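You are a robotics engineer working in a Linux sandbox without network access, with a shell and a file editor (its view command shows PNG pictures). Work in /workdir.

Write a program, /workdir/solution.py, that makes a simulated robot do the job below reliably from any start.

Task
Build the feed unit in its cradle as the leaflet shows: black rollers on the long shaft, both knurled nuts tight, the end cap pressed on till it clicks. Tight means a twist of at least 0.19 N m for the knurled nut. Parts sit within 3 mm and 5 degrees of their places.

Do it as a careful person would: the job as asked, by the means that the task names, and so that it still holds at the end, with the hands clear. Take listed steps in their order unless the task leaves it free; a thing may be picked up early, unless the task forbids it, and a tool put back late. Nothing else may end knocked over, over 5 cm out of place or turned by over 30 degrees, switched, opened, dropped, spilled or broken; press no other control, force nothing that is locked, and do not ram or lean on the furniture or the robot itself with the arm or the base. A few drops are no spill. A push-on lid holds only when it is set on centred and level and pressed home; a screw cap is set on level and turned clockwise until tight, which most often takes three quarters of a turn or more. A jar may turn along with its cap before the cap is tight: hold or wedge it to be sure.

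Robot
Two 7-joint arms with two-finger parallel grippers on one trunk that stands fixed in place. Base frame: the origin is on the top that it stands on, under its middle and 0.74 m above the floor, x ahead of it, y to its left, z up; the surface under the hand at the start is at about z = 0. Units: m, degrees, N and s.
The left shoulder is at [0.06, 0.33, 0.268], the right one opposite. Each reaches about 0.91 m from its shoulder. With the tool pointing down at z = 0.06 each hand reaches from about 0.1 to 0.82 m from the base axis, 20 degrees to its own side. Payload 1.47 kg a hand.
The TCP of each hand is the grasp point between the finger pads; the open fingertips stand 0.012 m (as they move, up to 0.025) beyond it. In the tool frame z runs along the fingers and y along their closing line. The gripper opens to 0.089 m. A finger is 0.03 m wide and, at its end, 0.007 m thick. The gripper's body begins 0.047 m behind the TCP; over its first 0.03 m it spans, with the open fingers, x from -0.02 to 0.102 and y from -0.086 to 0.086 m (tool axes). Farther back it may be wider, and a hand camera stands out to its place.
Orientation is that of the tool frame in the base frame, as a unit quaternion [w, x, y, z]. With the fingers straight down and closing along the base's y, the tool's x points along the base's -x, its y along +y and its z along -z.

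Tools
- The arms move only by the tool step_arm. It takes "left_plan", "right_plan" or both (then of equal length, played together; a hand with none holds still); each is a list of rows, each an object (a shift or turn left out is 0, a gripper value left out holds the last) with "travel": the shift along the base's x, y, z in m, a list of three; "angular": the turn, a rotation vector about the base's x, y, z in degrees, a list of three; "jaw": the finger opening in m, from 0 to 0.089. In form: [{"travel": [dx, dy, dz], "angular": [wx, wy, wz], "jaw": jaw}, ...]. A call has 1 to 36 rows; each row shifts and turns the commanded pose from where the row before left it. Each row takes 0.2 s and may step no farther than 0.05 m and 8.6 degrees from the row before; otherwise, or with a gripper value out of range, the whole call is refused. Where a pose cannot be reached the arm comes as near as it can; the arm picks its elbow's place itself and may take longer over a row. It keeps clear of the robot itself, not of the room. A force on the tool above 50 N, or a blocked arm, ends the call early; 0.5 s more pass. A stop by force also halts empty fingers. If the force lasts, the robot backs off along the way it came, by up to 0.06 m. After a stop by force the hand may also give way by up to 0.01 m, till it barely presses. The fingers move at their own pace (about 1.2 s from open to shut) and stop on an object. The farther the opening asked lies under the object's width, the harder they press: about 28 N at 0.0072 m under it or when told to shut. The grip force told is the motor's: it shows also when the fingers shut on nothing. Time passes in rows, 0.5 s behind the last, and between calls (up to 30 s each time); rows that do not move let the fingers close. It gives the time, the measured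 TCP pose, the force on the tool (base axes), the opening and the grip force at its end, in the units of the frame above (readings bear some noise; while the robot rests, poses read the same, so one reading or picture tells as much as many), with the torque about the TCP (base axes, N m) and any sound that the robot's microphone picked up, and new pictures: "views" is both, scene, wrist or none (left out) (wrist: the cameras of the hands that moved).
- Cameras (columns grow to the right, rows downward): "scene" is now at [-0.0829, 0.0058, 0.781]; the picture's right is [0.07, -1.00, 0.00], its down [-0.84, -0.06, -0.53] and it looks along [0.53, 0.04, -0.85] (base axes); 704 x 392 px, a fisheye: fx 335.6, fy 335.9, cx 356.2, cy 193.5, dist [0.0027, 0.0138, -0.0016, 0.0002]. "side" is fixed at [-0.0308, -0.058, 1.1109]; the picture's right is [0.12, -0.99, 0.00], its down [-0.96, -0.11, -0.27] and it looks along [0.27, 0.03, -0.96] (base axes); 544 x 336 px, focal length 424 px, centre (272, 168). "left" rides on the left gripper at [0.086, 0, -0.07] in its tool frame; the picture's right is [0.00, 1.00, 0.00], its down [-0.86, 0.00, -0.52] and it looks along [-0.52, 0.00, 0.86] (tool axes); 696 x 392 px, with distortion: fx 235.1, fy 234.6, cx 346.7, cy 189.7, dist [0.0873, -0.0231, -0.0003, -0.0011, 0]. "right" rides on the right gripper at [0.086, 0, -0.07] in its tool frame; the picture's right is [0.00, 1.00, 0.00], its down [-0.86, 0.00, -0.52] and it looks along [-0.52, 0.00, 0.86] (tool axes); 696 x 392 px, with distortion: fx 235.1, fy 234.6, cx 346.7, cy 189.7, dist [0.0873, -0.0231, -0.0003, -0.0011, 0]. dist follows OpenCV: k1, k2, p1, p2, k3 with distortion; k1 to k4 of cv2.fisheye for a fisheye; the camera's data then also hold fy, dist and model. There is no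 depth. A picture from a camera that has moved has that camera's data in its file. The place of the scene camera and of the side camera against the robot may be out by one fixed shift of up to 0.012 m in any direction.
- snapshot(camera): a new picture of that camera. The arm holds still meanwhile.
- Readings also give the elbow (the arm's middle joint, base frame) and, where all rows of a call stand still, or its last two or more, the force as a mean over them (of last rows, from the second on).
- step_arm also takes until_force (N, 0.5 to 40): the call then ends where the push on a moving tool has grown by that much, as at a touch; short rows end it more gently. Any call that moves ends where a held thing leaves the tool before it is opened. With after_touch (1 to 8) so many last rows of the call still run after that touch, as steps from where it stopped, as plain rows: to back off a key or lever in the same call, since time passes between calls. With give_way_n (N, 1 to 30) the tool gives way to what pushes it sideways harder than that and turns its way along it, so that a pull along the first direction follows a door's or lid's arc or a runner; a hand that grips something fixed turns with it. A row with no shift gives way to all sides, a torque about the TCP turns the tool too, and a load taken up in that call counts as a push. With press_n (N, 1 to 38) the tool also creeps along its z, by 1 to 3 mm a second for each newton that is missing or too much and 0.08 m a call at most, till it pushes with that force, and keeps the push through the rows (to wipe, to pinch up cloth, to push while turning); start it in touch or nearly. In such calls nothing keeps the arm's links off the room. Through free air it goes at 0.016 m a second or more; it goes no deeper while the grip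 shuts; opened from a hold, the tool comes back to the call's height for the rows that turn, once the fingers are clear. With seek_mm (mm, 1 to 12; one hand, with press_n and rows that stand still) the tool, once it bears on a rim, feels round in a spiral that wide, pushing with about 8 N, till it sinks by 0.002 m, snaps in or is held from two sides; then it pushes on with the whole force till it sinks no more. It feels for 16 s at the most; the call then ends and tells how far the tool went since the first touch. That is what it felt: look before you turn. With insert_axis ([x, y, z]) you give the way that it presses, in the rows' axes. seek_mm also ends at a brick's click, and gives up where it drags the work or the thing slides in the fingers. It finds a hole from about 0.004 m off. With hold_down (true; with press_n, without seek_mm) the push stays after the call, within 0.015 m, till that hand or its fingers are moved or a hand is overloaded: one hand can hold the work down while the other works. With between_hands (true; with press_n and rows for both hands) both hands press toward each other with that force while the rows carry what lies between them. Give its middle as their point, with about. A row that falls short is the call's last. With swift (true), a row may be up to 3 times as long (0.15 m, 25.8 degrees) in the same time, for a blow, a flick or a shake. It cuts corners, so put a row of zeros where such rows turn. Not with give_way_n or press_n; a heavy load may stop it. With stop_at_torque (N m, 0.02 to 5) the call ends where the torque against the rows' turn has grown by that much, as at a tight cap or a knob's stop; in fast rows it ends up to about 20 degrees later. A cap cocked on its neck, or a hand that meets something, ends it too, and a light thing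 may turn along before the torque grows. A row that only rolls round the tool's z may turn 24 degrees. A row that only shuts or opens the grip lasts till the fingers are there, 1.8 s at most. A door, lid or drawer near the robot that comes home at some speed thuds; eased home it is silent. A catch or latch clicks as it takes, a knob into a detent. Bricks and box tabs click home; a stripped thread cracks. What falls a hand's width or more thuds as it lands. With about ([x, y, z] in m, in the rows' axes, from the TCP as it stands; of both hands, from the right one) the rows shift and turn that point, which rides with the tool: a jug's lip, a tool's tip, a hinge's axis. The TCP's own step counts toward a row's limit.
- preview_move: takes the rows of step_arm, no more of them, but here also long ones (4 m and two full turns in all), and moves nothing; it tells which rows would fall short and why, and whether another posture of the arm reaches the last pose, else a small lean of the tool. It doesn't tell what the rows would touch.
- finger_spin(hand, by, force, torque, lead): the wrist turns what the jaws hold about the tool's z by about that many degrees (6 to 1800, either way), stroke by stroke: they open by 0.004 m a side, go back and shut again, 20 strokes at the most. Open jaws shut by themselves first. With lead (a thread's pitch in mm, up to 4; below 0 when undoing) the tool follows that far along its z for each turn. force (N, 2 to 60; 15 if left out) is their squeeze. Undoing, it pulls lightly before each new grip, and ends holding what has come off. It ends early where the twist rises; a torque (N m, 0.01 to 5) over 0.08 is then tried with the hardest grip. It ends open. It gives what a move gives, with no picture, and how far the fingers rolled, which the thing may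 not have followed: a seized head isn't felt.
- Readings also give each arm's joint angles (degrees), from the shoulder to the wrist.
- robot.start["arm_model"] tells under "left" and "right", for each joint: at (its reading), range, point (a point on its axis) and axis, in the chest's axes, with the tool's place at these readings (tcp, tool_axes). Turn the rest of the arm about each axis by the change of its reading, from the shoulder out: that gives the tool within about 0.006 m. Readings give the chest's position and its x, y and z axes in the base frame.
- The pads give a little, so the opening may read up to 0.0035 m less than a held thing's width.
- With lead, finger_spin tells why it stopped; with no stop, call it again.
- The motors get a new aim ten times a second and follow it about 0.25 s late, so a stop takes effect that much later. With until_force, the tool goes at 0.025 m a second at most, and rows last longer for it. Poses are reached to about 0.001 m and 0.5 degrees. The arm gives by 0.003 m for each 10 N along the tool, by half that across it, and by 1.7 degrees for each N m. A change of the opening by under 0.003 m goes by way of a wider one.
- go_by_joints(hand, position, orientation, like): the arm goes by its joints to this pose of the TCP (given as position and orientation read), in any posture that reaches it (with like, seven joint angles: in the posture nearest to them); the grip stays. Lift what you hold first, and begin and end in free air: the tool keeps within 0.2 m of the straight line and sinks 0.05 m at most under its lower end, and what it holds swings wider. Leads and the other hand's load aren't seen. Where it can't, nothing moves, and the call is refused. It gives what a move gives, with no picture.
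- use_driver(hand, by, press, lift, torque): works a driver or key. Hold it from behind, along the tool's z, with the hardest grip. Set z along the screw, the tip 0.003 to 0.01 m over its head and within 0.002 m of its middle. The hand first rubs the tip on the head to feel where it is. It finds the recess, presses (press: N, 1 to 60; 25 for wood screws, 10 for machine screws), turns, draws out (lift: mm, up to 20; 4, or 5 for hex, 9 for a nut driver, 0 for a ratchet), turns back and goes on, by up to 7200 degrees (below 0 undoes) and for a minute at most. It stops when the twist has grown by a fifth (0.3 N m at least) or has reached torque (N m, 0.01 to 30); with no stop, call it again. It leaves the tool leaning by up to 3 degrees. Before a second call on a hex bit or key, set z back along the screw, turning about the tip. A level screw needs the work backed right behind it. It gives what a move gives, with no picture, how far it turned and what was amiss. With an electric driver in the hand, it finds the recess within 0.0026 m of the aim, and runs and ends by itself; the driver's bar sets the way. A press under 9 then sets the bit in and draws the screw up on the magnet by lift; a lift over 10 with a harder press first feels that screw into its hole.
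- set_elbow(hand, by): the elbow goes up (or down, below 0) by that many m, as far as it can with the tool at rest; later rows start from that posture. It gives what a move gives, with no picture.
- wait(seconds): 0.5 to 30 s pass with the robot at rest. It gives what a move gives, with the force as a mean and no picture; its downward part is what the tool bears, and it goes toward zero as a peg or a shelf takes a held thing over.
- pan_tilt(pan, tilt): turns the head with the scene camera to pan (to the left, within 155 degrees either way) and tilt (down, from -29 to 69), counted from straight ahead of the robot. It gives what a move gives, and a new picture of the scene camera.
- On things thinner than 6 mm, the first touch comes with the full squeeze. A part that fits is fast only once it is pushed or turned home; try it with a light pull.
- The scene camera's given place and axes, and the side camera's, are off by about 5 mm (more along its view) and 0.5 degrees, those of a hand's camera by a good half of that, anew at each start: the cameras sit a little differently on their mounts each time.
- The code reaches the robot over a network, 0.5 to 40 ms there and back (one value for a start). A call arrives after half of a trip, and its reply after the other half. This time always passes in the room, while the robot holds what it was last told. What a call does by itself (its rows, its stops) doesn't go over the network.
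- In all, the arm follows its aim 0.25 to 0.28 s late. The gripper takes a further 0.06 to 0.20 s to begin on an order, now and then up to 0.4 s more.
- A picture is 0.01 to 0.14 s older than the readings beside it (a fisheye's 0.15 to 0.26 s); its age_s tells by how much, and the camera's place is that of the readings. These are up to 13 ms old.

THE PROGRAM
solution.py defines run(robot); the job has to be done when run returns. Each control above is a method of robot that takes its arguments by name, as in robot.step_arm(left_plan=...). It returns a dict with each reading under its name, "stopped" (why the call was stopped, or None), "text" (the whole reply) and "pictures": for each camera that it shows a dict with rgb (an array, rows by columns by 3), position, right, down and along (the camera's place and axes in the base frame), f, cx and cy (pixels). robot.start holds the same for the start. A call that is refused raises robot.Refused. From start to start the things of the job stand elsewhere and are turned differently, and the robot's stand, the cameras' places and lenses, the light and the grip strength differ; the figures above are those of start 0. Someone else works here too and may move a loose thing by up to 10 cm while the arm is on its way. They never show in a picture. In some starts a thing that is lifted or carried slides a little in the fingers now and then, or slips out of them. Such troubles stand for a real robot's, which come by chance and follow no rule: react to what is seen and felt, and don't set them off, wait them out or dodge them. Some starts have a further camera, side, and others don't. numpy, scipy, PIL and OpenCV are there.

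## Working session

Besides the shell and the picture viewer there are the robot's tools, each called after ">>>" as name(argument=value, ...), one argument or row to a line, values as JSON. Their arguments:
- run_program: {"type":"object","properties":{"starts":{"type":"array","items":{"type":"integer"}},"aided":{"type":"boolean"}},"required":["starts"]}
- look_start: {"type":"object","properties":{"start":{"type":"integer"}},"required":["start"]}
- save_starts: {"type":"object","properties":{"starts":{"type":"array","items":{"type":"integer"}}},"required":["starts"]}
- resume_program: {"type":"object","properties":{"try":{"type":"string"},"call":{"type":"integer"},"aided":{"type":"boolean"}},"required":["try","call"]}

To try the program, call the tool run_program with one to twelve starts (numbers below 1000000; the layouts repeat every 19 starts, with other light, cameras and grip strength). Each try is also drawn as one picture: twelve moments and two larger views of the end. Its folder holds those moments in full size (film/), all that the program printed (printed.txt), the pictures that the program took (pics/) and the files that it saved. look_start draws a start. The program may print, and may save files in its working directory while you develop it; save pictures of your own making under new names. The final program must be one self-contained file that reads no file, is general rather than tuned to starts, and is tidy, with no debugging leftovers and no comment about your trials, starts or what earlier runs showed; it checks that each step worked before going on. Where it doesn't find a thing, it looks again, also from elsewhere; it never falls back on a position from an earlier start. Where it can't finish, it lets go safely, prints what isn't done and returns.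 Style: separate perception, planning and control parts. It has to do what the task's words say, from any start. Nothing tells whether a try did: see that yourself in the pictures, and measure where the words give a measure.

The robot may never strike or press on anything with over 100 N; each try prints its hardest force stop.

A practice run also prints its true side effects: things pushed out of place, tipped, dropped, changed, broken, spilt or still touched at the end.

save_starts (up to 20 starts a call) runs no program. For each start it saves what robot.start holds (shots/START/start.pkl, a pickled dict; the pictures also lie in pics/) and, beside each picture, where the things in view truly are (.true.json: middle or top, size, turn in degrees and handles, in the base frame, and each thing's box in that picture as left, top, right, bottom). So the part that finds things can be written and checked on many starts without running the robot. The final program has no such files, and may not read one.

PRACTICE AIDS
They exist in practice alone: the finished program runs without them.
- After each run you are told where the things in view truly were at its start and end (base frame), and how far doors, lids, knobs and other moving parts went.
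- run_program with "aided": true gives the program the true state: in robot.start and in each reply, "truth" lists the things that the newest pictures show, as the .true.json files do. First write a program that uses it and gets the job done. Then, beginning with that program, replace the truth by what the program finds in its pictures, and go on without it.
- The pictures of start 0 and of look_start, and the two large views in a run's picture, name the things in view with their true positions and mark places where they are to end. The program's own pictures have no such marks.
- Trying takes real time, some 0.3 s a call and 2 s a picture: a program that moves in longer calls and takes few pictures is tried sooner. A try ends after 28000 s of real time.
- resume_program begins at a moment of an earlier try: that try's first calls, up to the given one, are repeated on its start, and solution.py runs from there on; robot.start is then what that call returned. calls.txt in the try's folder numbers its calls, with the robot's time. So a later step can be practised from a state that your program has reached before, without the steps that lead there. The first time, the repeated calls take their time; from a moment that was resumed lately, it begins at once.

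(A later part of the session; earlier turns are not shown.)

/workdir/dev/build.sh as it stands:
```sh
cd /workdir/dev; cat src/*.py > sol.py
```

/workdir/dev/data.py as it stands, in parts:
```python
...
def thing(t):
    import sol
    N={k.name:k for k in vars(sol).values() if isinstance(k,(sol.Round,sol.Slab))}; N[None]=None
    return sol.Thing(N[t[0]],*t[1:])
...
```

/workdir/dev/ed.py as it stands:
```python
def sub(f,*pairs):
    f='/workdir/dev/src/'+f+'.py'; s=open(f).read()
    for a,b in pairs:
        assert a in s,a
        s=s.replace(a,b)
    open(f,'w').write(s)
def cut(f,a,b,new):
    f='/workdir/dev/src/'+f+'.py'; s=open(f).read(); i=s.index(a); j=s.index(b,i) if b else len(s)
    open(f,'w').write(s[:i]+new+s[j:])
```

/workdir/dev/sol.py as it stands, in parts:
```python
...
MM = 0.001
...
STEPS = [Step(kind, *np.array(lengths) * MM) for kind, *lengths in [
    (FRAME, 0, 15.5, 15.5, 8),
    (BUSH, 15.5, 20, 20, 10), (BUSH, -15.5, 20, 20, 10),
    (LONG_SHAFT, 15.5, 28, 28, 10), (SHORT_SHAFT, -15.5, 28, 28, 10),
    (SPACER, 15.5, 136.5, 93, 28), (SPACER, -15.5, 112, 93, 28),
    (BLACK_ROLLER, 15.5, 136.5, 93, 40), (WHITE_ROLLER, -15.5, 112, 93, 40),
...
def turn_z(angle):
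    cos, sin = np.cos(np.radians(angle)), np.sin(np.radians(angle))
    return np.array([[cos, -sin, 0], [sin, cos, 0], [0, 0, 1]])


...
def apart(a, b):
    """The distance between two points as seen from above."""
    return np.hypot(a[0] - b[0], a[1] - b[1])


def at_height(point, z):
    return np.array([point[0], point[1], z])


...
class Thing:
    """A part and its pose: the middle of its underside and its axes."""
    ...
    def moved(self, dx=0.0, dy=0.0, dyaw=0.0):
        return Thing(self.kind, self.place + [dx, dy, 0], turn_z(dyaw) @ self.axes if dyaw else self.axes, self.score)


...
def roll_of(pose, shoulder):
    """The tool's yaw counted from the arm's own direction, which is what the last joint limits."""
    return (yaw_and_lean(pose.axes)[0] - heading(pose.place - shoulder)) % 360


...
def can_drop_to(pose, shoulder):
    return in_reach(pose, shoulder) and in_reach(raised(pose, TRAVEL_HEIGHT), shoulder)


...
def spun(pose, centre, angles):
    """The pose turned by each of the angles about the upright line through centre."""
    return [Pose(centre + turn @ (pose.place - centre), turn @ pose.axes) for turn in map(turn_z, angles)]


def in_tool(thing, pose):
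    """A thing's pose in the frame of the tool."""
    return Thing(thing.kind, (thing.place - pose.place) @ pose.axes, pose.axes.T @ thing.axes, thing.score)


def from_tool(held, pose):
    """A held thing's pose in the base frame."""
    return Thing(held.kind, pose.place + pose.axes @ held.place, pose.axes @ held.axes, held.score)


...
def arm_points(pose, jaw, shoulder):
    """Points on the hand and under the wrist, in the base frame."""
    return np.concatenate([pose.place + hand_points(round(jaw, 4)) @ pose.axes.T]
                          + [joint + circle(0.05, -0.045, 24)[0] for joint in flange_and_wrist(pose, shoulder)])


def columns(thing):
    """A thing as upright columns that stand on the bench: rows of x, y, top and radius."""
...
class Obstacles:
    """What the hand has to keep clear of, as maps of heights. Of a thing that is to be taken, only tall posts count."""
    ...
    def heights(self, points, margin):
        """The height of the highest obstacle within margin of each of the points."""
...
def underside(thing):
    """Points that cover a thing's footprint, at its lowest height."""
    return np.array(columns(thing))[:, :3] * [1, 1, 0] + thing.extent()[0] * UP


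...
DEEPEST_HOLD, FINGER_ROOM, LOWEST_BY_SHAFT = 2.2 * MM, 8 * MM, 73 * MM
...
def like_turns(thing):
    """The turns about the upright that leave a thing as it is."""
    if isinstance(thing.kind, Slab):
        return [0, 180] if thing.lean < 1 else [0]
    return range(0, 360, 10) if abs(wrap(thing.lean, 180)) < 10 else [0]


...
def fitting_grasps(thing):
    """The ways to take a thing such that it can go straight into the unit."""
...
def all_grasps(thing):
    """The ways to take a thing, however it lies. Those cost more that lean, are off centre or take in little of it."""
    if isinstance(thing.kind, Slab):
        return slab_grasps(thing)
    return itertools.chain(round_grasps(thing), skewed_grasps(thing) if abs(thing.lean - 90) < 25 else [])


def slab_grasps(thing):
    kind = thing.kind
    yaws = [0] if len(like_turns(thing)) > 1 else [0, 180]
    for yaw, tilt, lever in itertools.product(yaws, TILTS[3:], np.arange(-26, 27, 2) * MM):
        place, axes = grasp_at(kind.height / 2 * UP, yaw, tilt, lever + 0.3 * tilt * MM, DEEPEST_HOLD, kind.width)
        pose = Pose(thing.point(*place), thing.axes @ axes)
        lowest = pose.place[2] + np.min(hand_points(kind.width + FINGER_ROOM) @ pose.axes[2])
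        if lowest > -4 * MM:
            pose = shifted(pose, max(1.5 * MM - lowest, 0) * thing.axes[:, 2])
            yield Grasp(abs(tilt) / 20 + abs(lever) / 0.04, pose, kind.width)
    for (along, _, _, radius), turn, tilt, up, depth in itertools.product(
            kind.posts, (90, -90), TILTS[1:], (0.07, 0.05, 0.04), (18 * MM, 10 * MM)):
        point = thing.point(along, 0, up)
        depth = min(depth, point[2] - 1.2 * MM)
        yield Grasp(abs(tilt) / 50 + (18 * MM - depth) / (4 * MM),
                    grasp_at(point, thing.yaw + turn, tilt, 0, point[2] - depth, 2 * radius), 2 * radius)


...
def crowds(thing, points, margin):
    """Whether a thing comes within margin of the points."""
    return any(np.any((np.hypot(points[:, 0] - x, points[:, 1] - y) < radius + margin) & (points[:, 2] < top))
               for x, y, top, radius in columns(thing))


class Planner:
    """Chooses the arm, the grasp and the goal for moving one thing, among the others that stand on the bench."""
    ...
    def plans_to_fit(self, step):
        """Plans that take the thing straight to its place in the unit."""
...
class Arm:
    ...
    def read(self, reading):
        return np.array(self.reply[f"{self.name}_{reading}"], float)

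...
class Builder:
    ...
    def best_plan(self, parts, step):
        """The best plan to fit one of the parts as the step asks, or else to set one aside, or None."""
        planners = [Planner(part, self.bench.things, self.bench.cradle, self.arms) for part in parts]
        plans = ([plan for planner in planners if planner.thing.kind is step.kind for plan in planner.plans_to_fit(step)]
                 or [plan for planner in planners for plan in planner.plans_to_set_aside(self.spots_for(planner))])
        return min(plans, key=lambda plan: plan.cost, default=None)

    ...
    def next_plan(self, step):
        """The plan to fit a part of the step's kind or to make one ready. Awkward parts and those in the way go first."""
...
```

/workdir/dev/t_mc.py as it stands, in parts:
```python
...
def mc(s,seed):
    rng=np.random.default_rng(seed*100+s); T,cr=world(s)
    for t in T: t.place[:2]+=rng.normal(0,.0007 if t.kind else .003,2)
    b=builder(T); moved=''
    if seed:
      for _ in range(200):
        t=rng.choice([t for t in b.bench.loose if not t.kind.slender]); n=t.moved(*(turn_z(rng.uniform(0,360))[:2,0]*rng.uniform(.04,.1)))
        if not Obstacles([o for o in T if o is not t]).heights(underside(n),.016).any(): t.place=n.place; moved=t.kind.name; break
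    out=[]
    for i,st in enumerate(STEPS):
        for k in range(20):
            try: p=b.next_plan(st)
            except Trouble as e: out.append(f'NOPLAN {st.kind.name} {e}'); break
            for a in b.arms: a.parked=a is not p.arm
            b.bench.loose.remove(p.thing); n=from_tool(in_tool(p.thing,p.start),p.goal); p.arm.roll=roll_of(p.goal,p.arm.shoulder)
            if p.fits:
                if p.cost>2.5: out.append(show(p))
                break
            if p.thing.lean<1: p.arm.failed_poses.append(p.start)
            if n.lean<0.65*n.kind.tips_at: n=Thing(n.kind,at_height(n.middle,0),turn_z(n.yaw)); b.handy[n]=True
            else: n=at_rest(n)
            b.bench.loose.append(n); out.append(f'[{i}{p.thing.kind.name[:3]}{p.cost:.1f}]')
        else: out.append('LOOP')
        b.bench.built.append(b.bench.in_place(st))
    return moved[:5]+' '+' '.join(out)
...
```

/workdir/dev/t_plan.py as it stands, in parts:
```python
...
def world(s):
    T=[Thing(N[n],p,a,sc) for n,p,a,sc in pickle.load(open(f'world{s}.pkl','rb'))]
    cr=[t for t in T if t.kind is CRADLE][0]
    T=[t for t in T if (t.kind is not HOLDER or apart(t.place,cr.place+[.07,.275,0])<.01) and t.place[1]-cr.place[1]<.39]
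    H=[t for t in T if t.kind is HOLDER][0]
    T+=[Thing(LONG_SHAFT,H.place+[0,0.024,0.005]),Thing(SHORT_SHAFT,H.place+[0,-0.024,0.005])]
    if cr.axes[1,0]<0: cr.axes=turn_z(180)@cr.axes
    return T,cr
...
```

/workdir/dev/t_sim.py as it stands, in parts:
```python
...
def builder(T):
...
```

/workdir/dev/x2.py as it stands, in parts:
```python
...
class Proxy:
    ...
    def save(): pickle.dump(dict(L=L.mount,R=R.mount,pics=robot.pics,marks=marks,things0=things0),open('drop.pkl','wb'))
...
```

```bash
cd /workdir; sed -n 179,600p dev/src/d_act.py; cat dev/t_plan.py | head -60
```

```text
class Scout:
    """Takes the hand cameras round to find things. One arm works at a time while the other waits at the side."""

    def __init__(self, arms):
        self.arms, self.bench, self.origin = arms, None, np.zeros(3)
        self.first_views, self.doubtful = [], []

    def use(self, arm):
        for other in sorted(self.arms, key=lambda other: other is arm):
            if other is not arm or arm.twisted:
                other.park()
        return arm

    def look_from(self, arm, poses):
        """The views from those of the poses that the arm gets to."""
        views = []
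        for pose in poses:
            if can_drop_to(pose, arm.shoulder):
                with contextlib.suppress(Trouble):
                    self.use(arm).travel(raised(pose, GUARDED_BELOW))
                    if pose.place[2] < GUARDED_BELOW:
                        arm.descend(pose)
                    views.append(arm.look())
        return views

    def sweep(self, arm, offsets):
        return self.look_from(arm, [station(self.origin, offset, arm.shoulder) for offset in offsets])

    def find_cradle(self):
        for offset, arm in itertools.product(CRADLE_STATIONS, self.arms):
            for view in self.sweep(arm, [offset]):
                for cradle in find_slabs([view], CRADLE, (0.35, 0.1 * arm.side), (0.2, 0.45)):
                    return cradle
        raise Trouble("the cradle is not to be seen")

    def survey(self):
        """Finds the cradle, calibrates both cameras on it and lists what stands round it."""
        cradle, estimates = self.find_cradle(), []
        self.origin = cradle.place
        for arm in self.arms:
            facing = heading(cradle.place - arm.shoulder) + 180
            views = self.sweep(arm, NEAR_STATIONS)
            close = self.look_from(arm, [Pose(cradle.point(up=0.18), tool_axes(facing + arm.side * turn))
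                                         for turn in (-135, -45, 45, 135)])
            found = calibrate(views + close, cradle.place)
            if found:
                arm.mount, refined, showing = found
                arm.gains = colour_gains(showing, refined)
                estimates += [refined] * (1 + 2 * len(close))
            for view in views + close:
                view.remount(arm.mount)
                view.balance(arm.gains)
            self.first_views += views + close
        if not estimates:
            raise Trouble("the cradle does not show clearly")
        yaw = cradle.yaw + np.mean([wrap(estimate.yaw - cradle.yaw, 180) for estimate in estimates])
        self.bench = Bench(Thing(CRADLE, np.mean([estimate.place for estimate in estimates], axis=0), turn_z(yaw)))
        for part in self.bench.update(self.first_views):
            if self.bench.lacks(part.kind):
                self.bench.loose.append(part)
            elif part.kind in SMALL_PARTS and apart(part.place, cradle.place) > 0.36:
                self.bench.fixtures.append(part)
        if self.bench.lacking:
            self.look_again(FAR_STATIONS)
        return self.bench

    def look_again(self, offsets):
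        """Brings the list of the parts that stand upright up to date. Gives the views."""
        views = [view for arm in sorted(self.arms, key=lambda arm: arm.parked) for view in self.sweep(arm, offsets)]
        if not views:
            raise Trouble("the hands cannot get round to look")
        for view in views:
            view.earlier = next((old for old in self.first_views if np.linalg.norm(old.eye - view.eye) < 4 * MM), None)
        for part in self.bench.update(views):
            self.admit(part)
        return views

    def search(self):
        """Looks over the bench again, and from other places if need be, for the parts that are lacking, any way up.

        Doubtful finds count only where there are no others, and less so where a hand has gone for them in vain.
        """
        bench = self.bench
        for offsets in (NEAR_STATIONS, FAR_STATIONS):
            views = self.look_again(offsets)
            for kind in bench.lacking:
                for guess in find_tumbled(kind, views, self.origin, bench.SPREAD, resting_heights(bench.things, kind))[:4]:
                    self.admit(guess)
            if not bench.lacking:
                break
        for part in self.doubtful:
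            part.score *= 0.85 ** sum(apart(part.middle, pose.place) < 0.03 for arm in self.arms for pose in arm.failed_poses)
        for part in best_apart(self.doubtful):
            if bench.lacks(part.kind) and all(apart(part.middle, other.middle) > 0.012 for other in bench.loose):
                bench.loose.append(part)
        self.doubtful = []

    def sees_in_unit(self, arm, part, least):
        """Whether a part shows at this place in the unit. A doubtful view is followed by others."""
        scores = []
        for pose in seat_stations(part, arm.shoulder, arm.roll):
            scores += [seen_at_seat(part, view) for view in self.look_from(arm, [pose])]
            if scores and np.mean(scores) > least + 0.08:
                break
        return bool(scores) and np.mean(scores) > least

    def admit(self, guess):
        """Lists a part as found if its kind is lacking. Unless it is in the holder, it has to stand a close look first."""
        bench, kind = self.bench, guess.kind
        if not bench.lacks(kind):
            return
        if kind.slender and guess.lean < 1:
            bench.loose.append(guess)
            return
        obstacles, views = Obstacles(bench.things), []
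        lowest = 0.135 if bench.lacks(FRAME) or kind is PLATE else guess.middle[2] + 0.055
        options = [(close_stations(guess.middle, lowest, arm.shoulder, obstacles), arm) for arm in self.arms]
        options.sort(key=lambda option: 0.05 * option[1].parked - sum(0.4 - pose.place[2] for pose in option[0]))
        for stations, arm in options:
            if len(views) < 3:
                views += self.look_from(arm, stations)
        if len(views) > 1:
            part = at_rest(examine(guess, views, resting_heights(bench.things, kind)))
            if part.score > 0.175:
                (bench.loose if is_beyond_doubt(part) else self.doubtful).append(part)


class Builder:
    """Does the leaflet's steps in their order."""

    def __init__(self, robot):
        self.robot = robot
        self.arms = [Arm(robot, "right"), Arm(robot, "left")]
        self.scout, self.bench = Scout(self.arms), None
        self.handy = {}

    def build(self):
        self.bench = self.scout.survey()
        for step in STEPS:
            self.do(step)
            self.bench.built.append(self.bench.in_place(step))
            print(f"Fitted: {step.kind.name}")

    def do(self, step):
        """Moves parts until the step's part is home, and takes up the work again where a move goes wrong."""
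        patience, unsure = 10, self.bench.lacks(step.kind)
        while patience > 0:
            plan = None
            try:
                if unsure:
                    self.scout.search()
                if self.found_in_place(step):
                    return
                plan, patience, unsure = self.next_plan(step), patience - 0.2, False
                self.take(plan)
                if plan.fits:
                    return self.fit(plan, step, wary=patience > 7.5)
                self.set_aside(plan)
                unsure = self.bench.lacks(plan.thing.kind)
            except (Trouble, self.robot.Refused) as trouble:
                print(f"At the {step.kind.name}: {trouble}")
                patience, unsure = patience - (1 if plan else 4), True
                if plan:
                    self.recover(plan, step)
        raise Defeat(f"the {step.kind.name} could not be fitted")

    def recover(self, plan, step):
        """Returns a part that is still held to where it came from; one that got lost over the unit may have dropped in."""
        arm, seat = plan.arm, self.bench.in_place(step)
        arm.failed_poses.append(plan.goal if arm.held else plan.start)
        if plan.thing in self.bench.loose and not is_beyond_doubt(plan.thing):
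            self.bench.loose.remove(plan.thing)
        with contextlib.suppress(Trouble, self.robot.Refused):
            if arm.held:
                self.put_down(plan, plan.start, plan.thing.place[2])
            elif plan.fits and self.bench.lacks(step.kind) and apart(arm.pose.place, seat.place) < 0.06:
                part = Thing(step.kind, seat.point(up=UNFASTENED_LIFT.get(step.kind, 0)), seat.axes, 1.0)
                if self.scout.sees_in_unit(arm, part, 0.3) and not self.stands_proud(plan, step):
                    self.bench.loose.append(part)
        if arm.held:
            arm.let_go()

    def stands_proud(self, plan, step):
        """Whether the fingertips find that a part that has dropped into its place is not quite home."""
        if not can_be_felt(step):
            return False
        plan.arm.travel(raised(plan.goal, GUARDED_BELOW + 0.03), jaw=plan.width + FINGER_ROOM)
        plan.arm.descend(shifted(plan.goal, 0.035 * UP))
        return not abs(self.felt_excess(plan.arm, step)) < 2 * MM

    def found_in_place(self, step):
        """Whether a part that needs no fastening has turned up in its place; it then no longer counts as loose."""
        seat = self.bench.in_place(step)
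        for part in self.bench.loose:
            if (part.kind is step.kind and part.kind not in UNFASTENED_LIFT and part.lean < 1
                    and np.linalg.norm(part.place - seat.place) < 3 * MM):
                self.bench.loose.remove(part)
                return True
        return False

    def later_planner(self, kind):
        """A planner for the bench as it will be when the last part of this kind is due."""
        turn = max(index for index, step in enumerate(STEPS) if step.kind is kind)
        by_then = self.bench.fixtures + [self.bench.in_place(step) for step in STEPS[:turn]]
        return Planner(None, by_then, self.bench.cradle, self.arms)

    def is_awkward(self, part):
        """Whether a small part has fallen over, or stands where it could not be taken for fitting when its turn comes."""
        if part not in self.handy:
            self.handy[part] = (part.kind not in SMALL_PARTS
                                or part.place[2] < MM and self.later_planner(part.kind).is_handy(part))
        return not self.handy[part]

    def spots_for(self, planner):
        """Free spots for the planner's part. Those where a small part would be awkward come last."""
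        kind, spots = planner.thing.kind, planner.free_spots()
        if kind in SMALL_PARTS:
            later = self.later_planner(kind)
            spots.sort(key=lambda spot: not later.is_handy(Thing(kind, spot)))
        return spots[:40]

    def best_plan(self, parts, step):
        """The best plan to fit one of the parts as the step asks, or else to set one aside, or None."""
        planners = [Planner(part, self.bench.things, self.bench.cradle, self.arms) for part in parts]
        plans = ([plan for planner in planners if planner.thing.kind is step.kind for plan in planner.plans_to_fit(step)]
                 or [plan for planner in planners for plan in planner.plans_to_set_aside(self.spots_for(planner))])
        return min(plans, key=lambda plan: plan.cost, default=None)

    def in_the_way(self, plan):
        """The other parts that the hand would hardly get past in taking the plan's part. Shafts are moved reluctantly."""
        hand = arm_points(plan.start, plan.width + FINGER_ROOM, plan.arm.shoulder)
        return [part for part in self.bench.loose
                if part is not plan.thing and (plan.cost > 4.5 or not part.kind.slender) and crowds(part, hand, 3.5 * MM)]

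    def next_plan(self, step):
        """The plan to fit a part of the step's kind or to make one ready. Awkward parts and those in the way go first."""
        loose = self.bench.loose
        due = [part for part in loose if part.kind is step.kind]
        for parts in [[part] for part in loose if self.is_awkward(part)] + [due]:
            plan = self.best_plan(parts, step)
            if plan:
                clearing = self.best_plan(self.in_the_way(plan), step)
                return clearing if clearing and not self.in_the_way(clearing) else plan
        for margin in (0.012, 0.03):
            plan = self.best_plan([other for other in loose if any(crowds(other, underside(part), margin) for part in due)], step)
            if plan:
                return plan
        self.bench.loose = [part for part in loose if part not in due]
        raise Trouble("no hand can take it where it is" if due else "it is nowhere to be seen")

    def take(self, plan):
        arm, part = self.scout.use(plan.arm), plan.thing
        held, jaw, flat = in_tool(part, plan.start), plan.width + FINGER_ROOM, isinstance(part.kind, Slab)
        hover = hover_height(part, plan.start, jaw)

        def grasp(seen, height=0.0):
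            if seen.score < 0.17:
                self.bench.loose.remove(plan.thing)
                raise Trouble(f"the {part.kind.name} is no longer where it was")
            return raised(holding_pose(held, seen.place, seen.axes @ held.axes.T), height)

        if flat:
            arm.travel(raised(plan.start, TRAVEL_HEIGHT))
            part = fit_on_table(part, [arm.look()])
        arm.travel(grasp(part, max(hover, GUARDED_BELOW)), jaw=jaw)
        if abs(arm.width - jaw) > MM:
            arm.set_jaw(jaw)
        arm.descend(grasp(part, hover))
        part = seen_close(part, arm.look())
        arm.settle(grasp(part, hover), 1.2 * MM)
        arm.descend(grasp(part))
        arm.settle(grasp(part), 0.6 * MM)
        self.bench.loose.remove(plan.thing)
        arm.grip(part, plan.width, held.middle[1])

    def set_aside(self, plan):
        """Puts the held part on its spot. The place that it has been cleared from is not used as a spot later."""
        self.put_down(plan, plan.goal, 0)
        if plan.thing.lean < 1:
            plan.arm.failed_poses.append(plan.start)

    def put_down(self, plan, goal, floor):
        """Puts the held part down on something at the height floor, and notes how it has come to lie."""
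        arm = plan.arm
        arm.carry(goal, Obstacles(self.bench.things))
        above = raised(goal, goal.place[2] + (24 if arm.held.kind.slender else 8) * MM)
        arm.descend(above)
        arm.settle(above, (0.5 if arm.held.kind.slender else 2) * MM)
        arm.move(shifted(goal, -2 * MM * UP), SLOW_ROW, until_force=LIGHT_FORCE)
        part = from_tool(arm.held, Pose(arm.pose.place, goal.axes))
        arm.let_go()
        if max(part.lean, plan.thing.lean) < 1 and part.place[2] < floor + 5 * MM:
            part.place[2], self.handy[part] = floor, floor < MM or part.kind not in SMALL_PARTS
            self.bench.loose.append(part)
        else:
            self.scout.admit(part)

    def fit(self, plan, step, wary):
        """Brings the held part home. A nut that is on its post already is not lifted, as its thread may have caught."""
        arm, seat = plan.arm, self.bench.in_place(step)

        def over_seat(height):
            return holding_pose(arm.held, at_height(seat.place, height), plan.goal.axes)

        if step.kind is not NUT or np.linalg.norm(arm.load.place - seat.point(up=5 * MM)) > 6 * MM:
            arm.carry(over_seat(step.entry + 30 * MM), Obstacles(self.bench.things))
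            seen = seen_close(arm.load, arm.look(), 6 * MM)
            if wary and seen.score > 0.27 and apart(seen.place, arm.load.place) > 3.2 * MM:
                raise Trouble("it has slid in the fingers")
            arm.descend(over_seat(step.entry + 7 * MM))
            arm.settle(over_seat(step.entry + 4 * MM))
        {NUT: self.screw_on, CAP: self.press_on}.get(step.kind, self.slide_in)(arm, step, over_seat)
        if step.kind not in UNFASTENED_LIFT:
            self.confirm(arm, seat)

    def confirm(self, arm, seat):
        """Checks that a part that was felt to go in shows in its place, or at least nowhere else."""
        for _ in range(2):
            if self.scout.sees_in_unit(arm, seat, 0.21):
                return
            self.scout.search()
            if not self.bench.lacks(seat.kind):
                raise Trouble("it has not stayed in its place")
        print(f"The {seat.kind.name} was felt to go in, but does not show clearly.")

    @staticmethod
    def work_down(arm, goal, past):
        """Lowers the held part gently towards goal, and feels for the way in for as long as it is caught above past."""
        offsets = list(FEELING_OFFSETS)
        arm.feel_down(arm.pose.place[2] - goal.place[2])
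        while arm.load.place[2] > past:
            caught = arm.pose.place[2]
            arm.stir()
            if arm.pose.place[2] > caught - 0.8 * MM:
                if not offsets:
                    raise Trouble("it does not go in")
                arm.settle(Pose(at_height(goal.place + offsets.pop(0), caught + 2 * MM), goal.axes), 0.5 * MM)
            arm.feel_down(arm.pose.place[2] - goal.place[2])

    def slide_in(self, arm, step, over_seat):
        release = release_height(step)
        goal = over_seat(release - 1.5 * MM * (release == step.seat))
        self.work_down(arm, goal, step.catch - 3.5 * MM)
        for _ in range(3):
            if arm.load.place[2] > release + 1.2 * MM:
                arm.stir()
                arm.feel_down(arm.pose.place[2] - goal.place[2], GUARD_FORCE)
        part, pose = arm.load, arm.pose
        arm.let_go()
        if can_be_felt(step) and abs(part.place[2] - release + 0.5 * MM) > 1.7 * MM:
            if not abs(self.felt_excess(arm, step)) < 2 * MM:
                arm.set_jaw(arm.held_width + FINGER_ROOM)
                arm.descend(pose)
                arm.grip(part, arm.held_width)
                raise Trouble("it does not sit home")

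    @staticmethod
    def felt_excess(arm, step):
        """Lays the fingertips on the part that they have let go of. Gives how much too high it is, or nan if it's gone."""
        def tips():
            return arm.pose.place[2] - finger_drop(arm.pose.axes, arm.width)

        top = step.seat + step.kind.height
        above = shifted(arm.pose, (top + 14 * MM - tips()) * UP)
        arm.move(above)
        arm.set_jaw(arm.held_width - FINGER_ROOM)
        excess = tips() - top if arm.feel_down(tips() - top + 5 * MM, GUARD_FORCE) else np.nan
        arm.move(above)
        return excess

    def screw_on(self, arm, step, over_seat):
        """Starts the thread with the wrist, before the fingers first open, and then spins the nut down tight."""
        self.work_down(arm, over_seat(step.seat), step.entry - 1.5 * MM)
        for roll in (320, 130):
            arm.roll_to(roll)
        arm.held = None
        for squeeze in (15, 15, 15, 22, 22, 28, 28, 28):
            arm.reply = self.robot.finger_spin(hand=arm.name, by=1080, force=squeeze, lead=NUT_PITCH_MM, torque=NUT_TORQUE)
            tight = "twist" in str(arm.reply["stopped"])
            if tight or arm.width < arm.held_width:
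                break
        excess = self.felt_excess(arm, step)
        if np.isnan(excess):
            raise Trouble("it has come off its post")
        if not tight or excess > 2 * MM:
            raise Defeat("a knurled nut does not screw down tight")

    def press_on(self, arm, step, over_seat):
        arm.sounds = ""
        self.work_down(arm, over_seat(step.seat), step.entry - 3.5 * MM)
        arm.feel_down(arm.load.place[2] - step.seat + 9 * MM, CAP_FORCE)
        if "snap" not in arm.sounds and "click" not in arm.sounds:
            raise Trouble("it does not click")
        arm.let_go()

    def clear_hands(self):
        for arm in sorted(self.arms, key=lambda arm: arm.parked):
            try:
                arm.park()
            except (Trouble, self.robot.Refused) as trouble:
                print(f"While clearing the hands: {trouble}")


def run(robot):
    builder = Builder(robot)
    try:
        builder.build()
        print("The feed unit is built.")
    except Exception as trouble:
        done = len(builder.bench.built) if builder.bench else 0
        print(f"Stopped: {trouble}. Not done: {', '.join(step.kind.name for step in STEPS[done:])}.")
    builder.clear_hands()
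from sol import *
from data import *
import time,sys,types
N={k.name:k for k in [*SMALL_PARTS,FRAME,PLATE,CRADLE,HOLDER,BLOCK]}; N[None]=None
def world(s):
    T=[Thing(N[n],p,a,sc) for n,p,a,sc in pickle.load(open(f'world{s}.pkl','rb'))]
    cr=[t for t in T if t.kind is CRADLE][0]
    T=[t for t in T if (t.kind is not HOLDER or apart(t.place,cr.place+[.07,.275,0])<.01) and t.place[1]-cr.place[1]<.39]
    H=[t for t in T if t.kind is HOLDER][0]
    T+=[Thing(LONG_SHAFT,H.place+[0,0.024,0.005]),Thing(SHORT_SHAFT,H.place+[0,-0.024,0.005])]
    if cr.axes[1,0]<0: cr.axes=turn_z(180)@cr.axes
    return T,cr
def mkarms(): return [types.SimpleNamespace(name=n,shoulder=np.array([.06,y,.268]),parked=n=='R',roll=180,failed_poses=[]) for n,y in (('R',-.33),('L',.33))]
tilt=lambda p: round(np.degrees(np.arcsin(np.clip(-p.axes[2,0],-1,1))))
def show(p): return f'{p.thing.kind.name[:3]}:{p.arm.name}{p.cost:.1f}'+(f'({tilt(p.start)}>{tilt(p.goal)} x{in_tool(p.thing,p.start).middle[0]*1000:.0f})' if tilt(p.start) or tilt(p.goal) or not p.fits or p.thing.kind is FRAME else '')
if __name__=='__main__':
  for s in map(int,sys.argv[1:]):
    T,cr=world(s); arms=mkarms(); loose=[t for t in T if t.kind in {st.kind for st in STEPS}]; out=[]; t0=time.time()
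    unit_=[Thing(st.kind,cr.point(st.along,0,st.seat),cr.axes) for st in STEPS]
    def use(p):
        for a in arms: a.parked=a is not p.arm
        p.arm.roll=roll_of(p.goal,p.arm.shoulder); T.remove(p.thing); loose.remove(p.thing)
    def aside(t,obst):
        P=Planner(t,obst,cr,arms).plans_to_set_aside()
        if not P: out.append(f'NOASIDE {t.kind.name}'); return
        p=min(P,key=lambda p:p.cost); use(p); n=from_tool(in_tool(t,p.start),p.goal); n=Thing(t.kind,at_height(n.middle,0),n.axes if isinstance(t.kind,Slab) else np.eye(3)); T.append(n); loose.append(n); out.append('['+show(p)+f']')
    for i,st in enumerate(STEPS):
        if i<2:
            for t in list(loose):
                if t.kind in SMALL_PARTS:
                    pl=Planner(t,[o for o in T if o not in loose]+unit_[:max(k for k,x in enumerate(STEPS) if x.kind is t.kind)],cr,arms)
                    if not pl.is_handy(): aside(t,T)
        P=[p for t in loose if t.kind is st.kind for p in Planner(t,T,cr,arms).plans_to_fit(st)]
        if not P:
            for t in [t for t in loose if t.kind is st.kind][:1]: aside(t,T)
            P=[p for t in loose if t.kind is st.kind for p in Planner(t,T,cr,arms).plans_to_fit(st)]
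        if not P: out.append('NOPLAN '+st.kind.name+str(sum(t.kind is st.kind for t in loose)))
        else:
            p=min(P,key=lambda p:p.cost); use(p)
            if p.cost>1.6 or tilt(p.start) or i==0: out.append(show(p))
        T.append(unit_[i])
    print(s,'t%.0f'%(time.time()-t0),' '.join(out),flush=True)
```

>>> look_start(
  start=15,
)

```text
clock: 0.0
left_position: [0.3746, 0.1143, 0.3144]
left_orientation: [0.0, -0.001, 1.0, 0.0]
left_wrist_force: [0.0, 0.0, 0.3]
left_moment: [0.01, 0.02, 0.01]
left_gripper_width: 0.0886
left_gripper_force: 0.0
left_joint angles: [50.1, -19.6, -13.2, 121.9, -4.5, 77.3, -141.3]
left_elbow: [0.0364, 0.3768, 0.5595]
right_position: [0.4238, -0.186, 0.3011]
right_orientation: [0.0, 0.0, 1.0, 0.0]
right_wrist_force: [0.0, 0.4, 0.4]
right_moment: [0.0, -0.01, -0.01]
right_gripper_width: 0.0888
right_gripper_force: 0.0
right_joint angles: [65.8, -22.3, -37.3, 122.0, -13.7, 76.4, -146.1]
right_elbow: [0.061, -0.4075, 0.5563]
chest position: [0.0001, -0.0, 0.2681]
chest axes: [[1.0, 0.0004, 0.0], [-0.0004, 1.0, 0.0], [0.0, 0.0, 1.0]]
head pan, tilt: [12.2, 47.3]
pictures: runs/031_start15/pics/000_scene.png, runs/031_start15/pics/000_right.png, runs/031_start15/pics/000_left.png, runs/031_start15/pics/000_side.png
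```

```bash
cd /workdir/dev; cat > t_15.py <<'E'
from t_sim import *
from PIL import Image, ImageDraw
def state(s,seed):
    rng=np.random.default_rng(seed*100+s); T,cr=world(s)
    for t in T: t.place[:2]+=rng.normal(0,.0007 if t.kind else .003,2)
    b=builder(T)
    if seed:
      for _ in range(200):
        t=rng.choice([t for t in b.bench.loose if not t.kind.slender]); n=t.moved(*(turn_z(rng.uniform(0,360))[:2,0]*rng.uniform(.04,.1)))
        if not Obstacles([o for o in T if o is not t]).heights(underside(n),.016).any(): t.place=n.place; break
    for i,st in enumerate(STEPS):
        for k in range(20):
            keep=list(b.bench.loose)
            try: p=b.next_plan(st)
            except Trouble as e: b.bench.loose=keep; return b,st
            for a in b.arms: a.parked=a is not p.arm
            b.bench.loose.remove(p.thing); n=from_tool(in_tool(p.thing,p.start),p.goal); p.arm.roll=roll_of(p.goal,p.arm.shoulder)
            if p.fits: break
            if p.thing.lean<1: p.arm.failed_poses.append(p.start)
            n=Thing(n.kind,at_height(n.middle,0),turn_z(n.yaw)); b.handy[n]=True
            b.bench.loose.append(n)
s,seed=map(int,sys.argv[1:3]); b,st=state(s,seed)
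im=Image.new('RGB',(900,600),'white'); d=ImageDraw.Draw(im); P=lambda x,y:(450-y*1000,600-x*1000)
for t in b.bench.things:
    for x,y,top,r in columns(t):
        u,v=P(x,y); g=int(max(0,220-top*1500)); d.ellipse([u-r*1000,v-r*1000,u+r*1000,v+r*1000],fill=(255 if t.kind is st.kind else g,g,g))
    d.text(P(*t.place[:2]),t.kind.name[:5] if t.kind else 'leaf',fill='blue')
for x,y,top,r in Obstacles.ROBOT:
    u,v=P(x,y); d.ellipse([u-r*1000,v-r*1000,u+r*1000,v+r*1000],outline='black')
im.save(f'/workdir/pics/m{s}.png')
for t in b.bench.loose:
    if t.kind is st.kind:
        print(t.kind.name,t.place,t.yaw)
        from collections import Counter
        C=Counter()
        for g in (fitting_grasps(t) if s==15 else all_grasps(t)):
            for pose in spun(g.pose,t.middle,like_turns(t)):
                for a in b.arms:
                    if not can_drop_to(pose,a.shoulder): C[a.name,'reach']+=1; continue
                    pts=arm_points(pose,g.width+FINGER_ROOM,a.shoulder)
                    if s==15:
                        who=[o.kind.name[:6] if o.kind else 'leaf' for o in b.bench.things if o is not t and apart(o.place,t.place)<.25 and crowds(o,pts,MM)]
                        own=any(np.any((np.hypot(pts[:,0]-x,pts[:,1]-y)<r+MM)&(pts[:,2]<top)) for x,y,top,r in columns(t) if top>.07)
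                        C[a.name,tuple(who),own]+=1
        print(C)
E
(OMP_NUM_THREADS=1 timeout 100 python t_15.py 15 4 & OMP_NUM_THREADS=1 timeout 100 python t_15.py 9 2; wait); python -c "
from PIL import Image
a=Image.open('/workdir/pics/m15.png');b=Image.open('/workdir/pics/m9.png');c=Image.new('RGB',(900,1200));c.paste(a,(0,0));c.paste(b,(0,600));c.save('/workdir/pics/m.png')"
```

```text
spacer sleeve [ 0.14 -0.33  0.  ] 0.0
Counter({('L', 'reach'): 2268, ('R', 'reach'): 2267})
lower frame [0.41 0.15 0.  ] 72.39618480673934
Counter({('R', 'reach'): 284, ('L', (), True): 199, ('L', ('short ',), True): 191, ('R', ('short ',), True): 67, ('R', (), True): 60, ('L', ('short ',), False): 41, ('R', ('short ',), False): 21, ('L', (), False): 1})
```

View /workdir/pics/m.png

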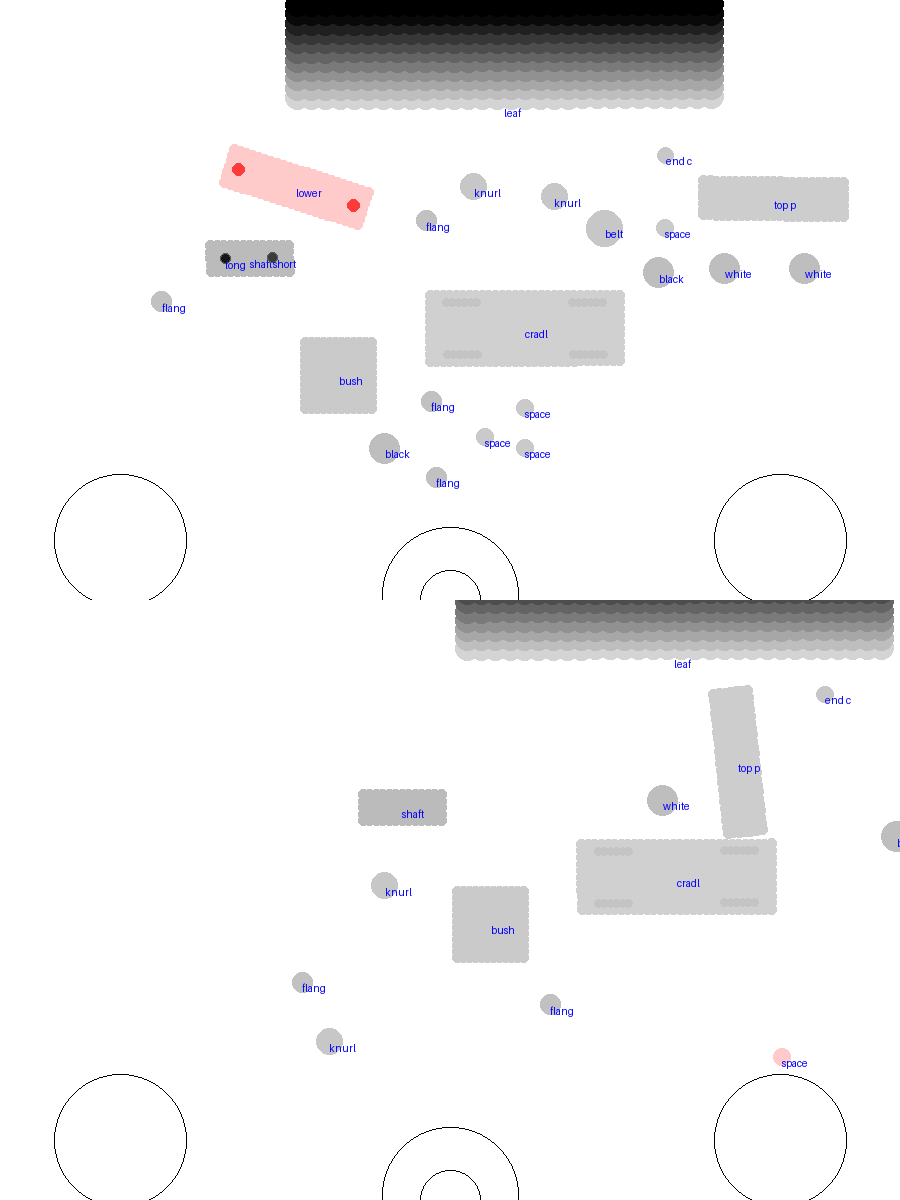

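```bash
cd /workdir/dev; python - <<'E'
from ed import *
sub('d_act',("for margin in (0.012, 0.03):","for margin in (0.012, 0.03, 0.06):"))
E
sh build.sh; (OMP_NUM_THREADS=1 timeout 150 python t_mc.py 4 15 & OMP_NUM_THREADS=1 timeout 150 python t_mc.py 9 15; wait); cp sol.py ../solution.py; python -m pyflakes ../solution.py 2>&1 | head; grep -n "open(\|pickle\|truth\|imwrite\|\.save" ../solution.py
```

```text
python3.13: No module named pyflakes
```

```bash
cd /workdir/dev; sed -e "s/b.bench.loose.append(n); out.append(f'\[{i}{p.thing.kind.name\[:3\]}{p.cost:.1f}\]')/b.bench.loose.append(n); print(seed,i,show(p),p.thing.place.round(3),n.place.round(3),round(n.lean),round(time.time()-t0),flush=True)/" t_mc.py > t_mcv.py; (OMP_NUM_THREADS=1 timeout 80 python t_mcv.py 4 15 > a.txt & OMP_NUM_THREADS=1 timeout 80 python t_mcv.py 9 15 > b.txt; wait); cat a.txt b.txt
```

```text
4 0 whi:R0.9(8>8 x0) [ 0.27 -0.37  0.  ] [ 0.33 -0.35  0.  ] 0 2
4 0 whi:R1.0(15>15 x-0) [ 0.22 -0.3   0.  ] [ 0.33 -0.28  0.  ] 0 3
4 0 bel:R0.9(0>0 x-0) [ 0.34 -0.06  0.  ] [ 0.37 -0.15  0.  ] 0 4
4 0 spa:R1.3(8>8 x9) [ 0.08 -0.13  0.  ] [ 0.19 -0.07  0.  ] 0 5
4 0 bla:R0.9(0>0 x-3) [ 0.17 -0.13  0.  ] [0.15 0.07 0.  ] 0 6
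4 0 spa:R1.5(15>15 x9) [ 0.21 -0.25  0.  ] [ 0.37 -0.21  0.  ] 0 6
4 0 spa:R1.6(8>8 x3) [-0.02 -0.15  0.  ] [ 0.15 -0.07  0.  ] 0 7
4 0 fla:R1.0(0>0 x0) [0.38 0.02 0.  ] [0.37 0.03 0.  ] 0 34
4 0 fla:R1.1(0>0 x0) [0.37 0.03 0.  ] [0.33 0.07 0.  ] 0 63
9 0 whi:R0.9(8>8 x0) [ 0.27 -0.37  0.  ] [ 0.33 -0.35  0.  ] 0 2
9 0 whi:R1.0(15>15 x0) [ 0.22 -0.3   0.  ] [ 0.33 -0.28  0.  ] 0 2
9 0 bel:R0.9(0>0 x0) [ 0.34 -0.06  0.  ] [ 0.37 -0.15  0.  ] 0 3
9 0 spa:R1.2(8>8 x9) [ 0.08 -0.13  0.  ] [ 0.19 -0.07  0.  ] 0 4
9 0 bla:L1.2(0>0 x-3) [ 0.17 -0.13  0.  ] [0.15 0.09 0.  ] 0 5
9 0 spa:R1.6(15>15 x9) [ 0.21 -0.25  0.  ] [ 0.37 -0.21  0.  ] 0 6
9 0 fla:R1.3(8>8 x1) [0.26 0.23 0.  ] [0.31 0.1  0.  ] 0 7
9 0 spa:R1.8(32>32 x9) [ 0.04 -0.22  0.  ] [ 0.15 -0.07  0.  ] 0 8
9 0 fla:R1.0(0>0 x0) [0.38 0.02 0.  ] [0.37 0.03 0.  ] 0 37
9 0 fla:R1.0(0>0 x0) [0.37 0.03 0.  ] [ 0.35 -0.01  0.  ] 0 67
```

```bash
cd /workdir/dev; python - <<'E'
from ed import *
sub('d_act',("""        for margin in (0.012, 0.03, 0.06):
            plan = self.best_plan([other for other in loose if any(crowds(other, underside(part), margin) for part in due)], step)
            if plan:
""","""        for parts in self.hindrances(due, step):
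            plan = self.best_plan(parts, step)
            if plan:
"""),
("""    def next_plan(self, step):
""","""    def hindrances(self, due, step):
        \"\"\"Groups of parts that may keep the hands off the due ones: those that crowd them, then those that alone block.\"\"\"
        def blocks(other, part):
            rest = [thing for thing in self.bench.things if thing is not other]
            return crowds(other, underside(part), 0.1) and Planner(part, rest, self.bench.cradle, self.arms).plans_to_fit(step)

        others = [part for part in self.bench.loose if part not in due]
        for margin in (0.012, 0.03):
            yield [other for other in others if any(crowds(other, underside(part), margin) for part in due)]
        yield [other for other in others if any(blocks(other, part) for part in due)]

    def next_plan(self, step):
"""))
E
sh build.sh; (OMP_NUM_THREADS=1 timeout 80 python t_mcv.py 4 15 > a.txt & OMP_NUM_THREADS=1 timeout 80 python t_mcv.py 9 15 > b.txt; wait); tail -n 4 a.txt b.txt
```

```text
==> a.txt <==
4 0 spa:R1.5(15>15 x9) [ 0.21 -0.25  0.  ] [ 0.37 -0.21  0.  ] 0 6
4 0 spa:R1.6(8>8 x3) [-0.02 -0.15  0.  ] [ 0.15 -0.07  0.  ] 0 7
4 0 sho:R6.8(-30>32 x-5) [0.34 0.18 0.01] [0.32 0.11 0.  ] 62 17
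15 4 t27 space 

==> b.txt <==
9 0 spa:R1.6(15>15 x9) [ 0.21 -0.25  0.  ] [ 0.37 -0.21  0.  ] 0 6
9 0 fla:R1.3(8>8 x1) [0.26 0.23 0.  ] [0.31 0.1  0.  ] 0 7
9 0 spa:R1.8(32>32 x9) [ 0.04 -0.22  0.  ] [ 0.15 -0.07  0.  ] 0 8
15 9 t26 flang NOPLAN lower frame no hand can take it where it is
```

```bash
cd /workdir/dev; cp -r src src_031; python - <<'E'
from ed import *
sub('c_plan',("np.arange(-26, 27, 2) * MM","np.arange(-26, 27) * MM"))
E
sh build.sh; (OMP_NUM_THREADS=1 timeout 70 python t_mc.py 4,7 15 > a.txt & OMP_NUM_THREADS=1 timeout 70 python t_mc.py 9,2 15 > b.txt; wait); tail -n 4 a.txt b.txt
```

```text
==> a.txt <==
15 4 t30 space [0whi0.9] [0whi1.0] [0bel0.9] [0spa1.3] [0bla0.9] [0spa1.5] [0spa1.6] [0sho6.8]
15 7 t23 white [0whi0.9] [0whi1.0] [0bel1.0] [0spa1.3] [0bla0.9] [0spa1.5] [0spa2.2] [0sho2.5] sho:R4.0(-10>80 x39)

==> b.txt <==
15 9 t29 flang [0whi0.9] [0whi1.0] [0bel0.9] [0spa1.2] [0bla1.2] [0spa1.6] [0fla1.3] [0spa1.8] NOPLAN lower frame no hand can take it where it is
15 2 t13 flang [0whi0.9] [0whi1.0] [0bel0.9] [0spa1.2] [0bla1.0] [0spa1.6] [0spa1.8] low:L3.9(0>0 x-15)
```

```bash
cd /workdir; sh dev/build.sh; cp dev/sol.py solution.py; cp dev/sol.py dev/sol_032.py; python -c "import ast;ast.parse(open('solution.py').read())"; tail -n 15 solution.py; awk 'length>130' solution.py | wc -l
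```

```text
            try:
                arm.park()
            except (Trouble, self.robot.Refused) as trouble:
                print(f"While clearing the hands: {trouble}")


def run(robot):
    builder = Builder(robot)
    try:
        builder.build()
        print("The feed unit is built.")
    except Exception as trouble:
        done = len(builder.bench.built) if builder.bench else 0
        print(f"Stopped: {trouble}. Not done: {', '.join(step.kind.name for step in STEPS[done:])}.")
    builder.clear_hands()
0
```

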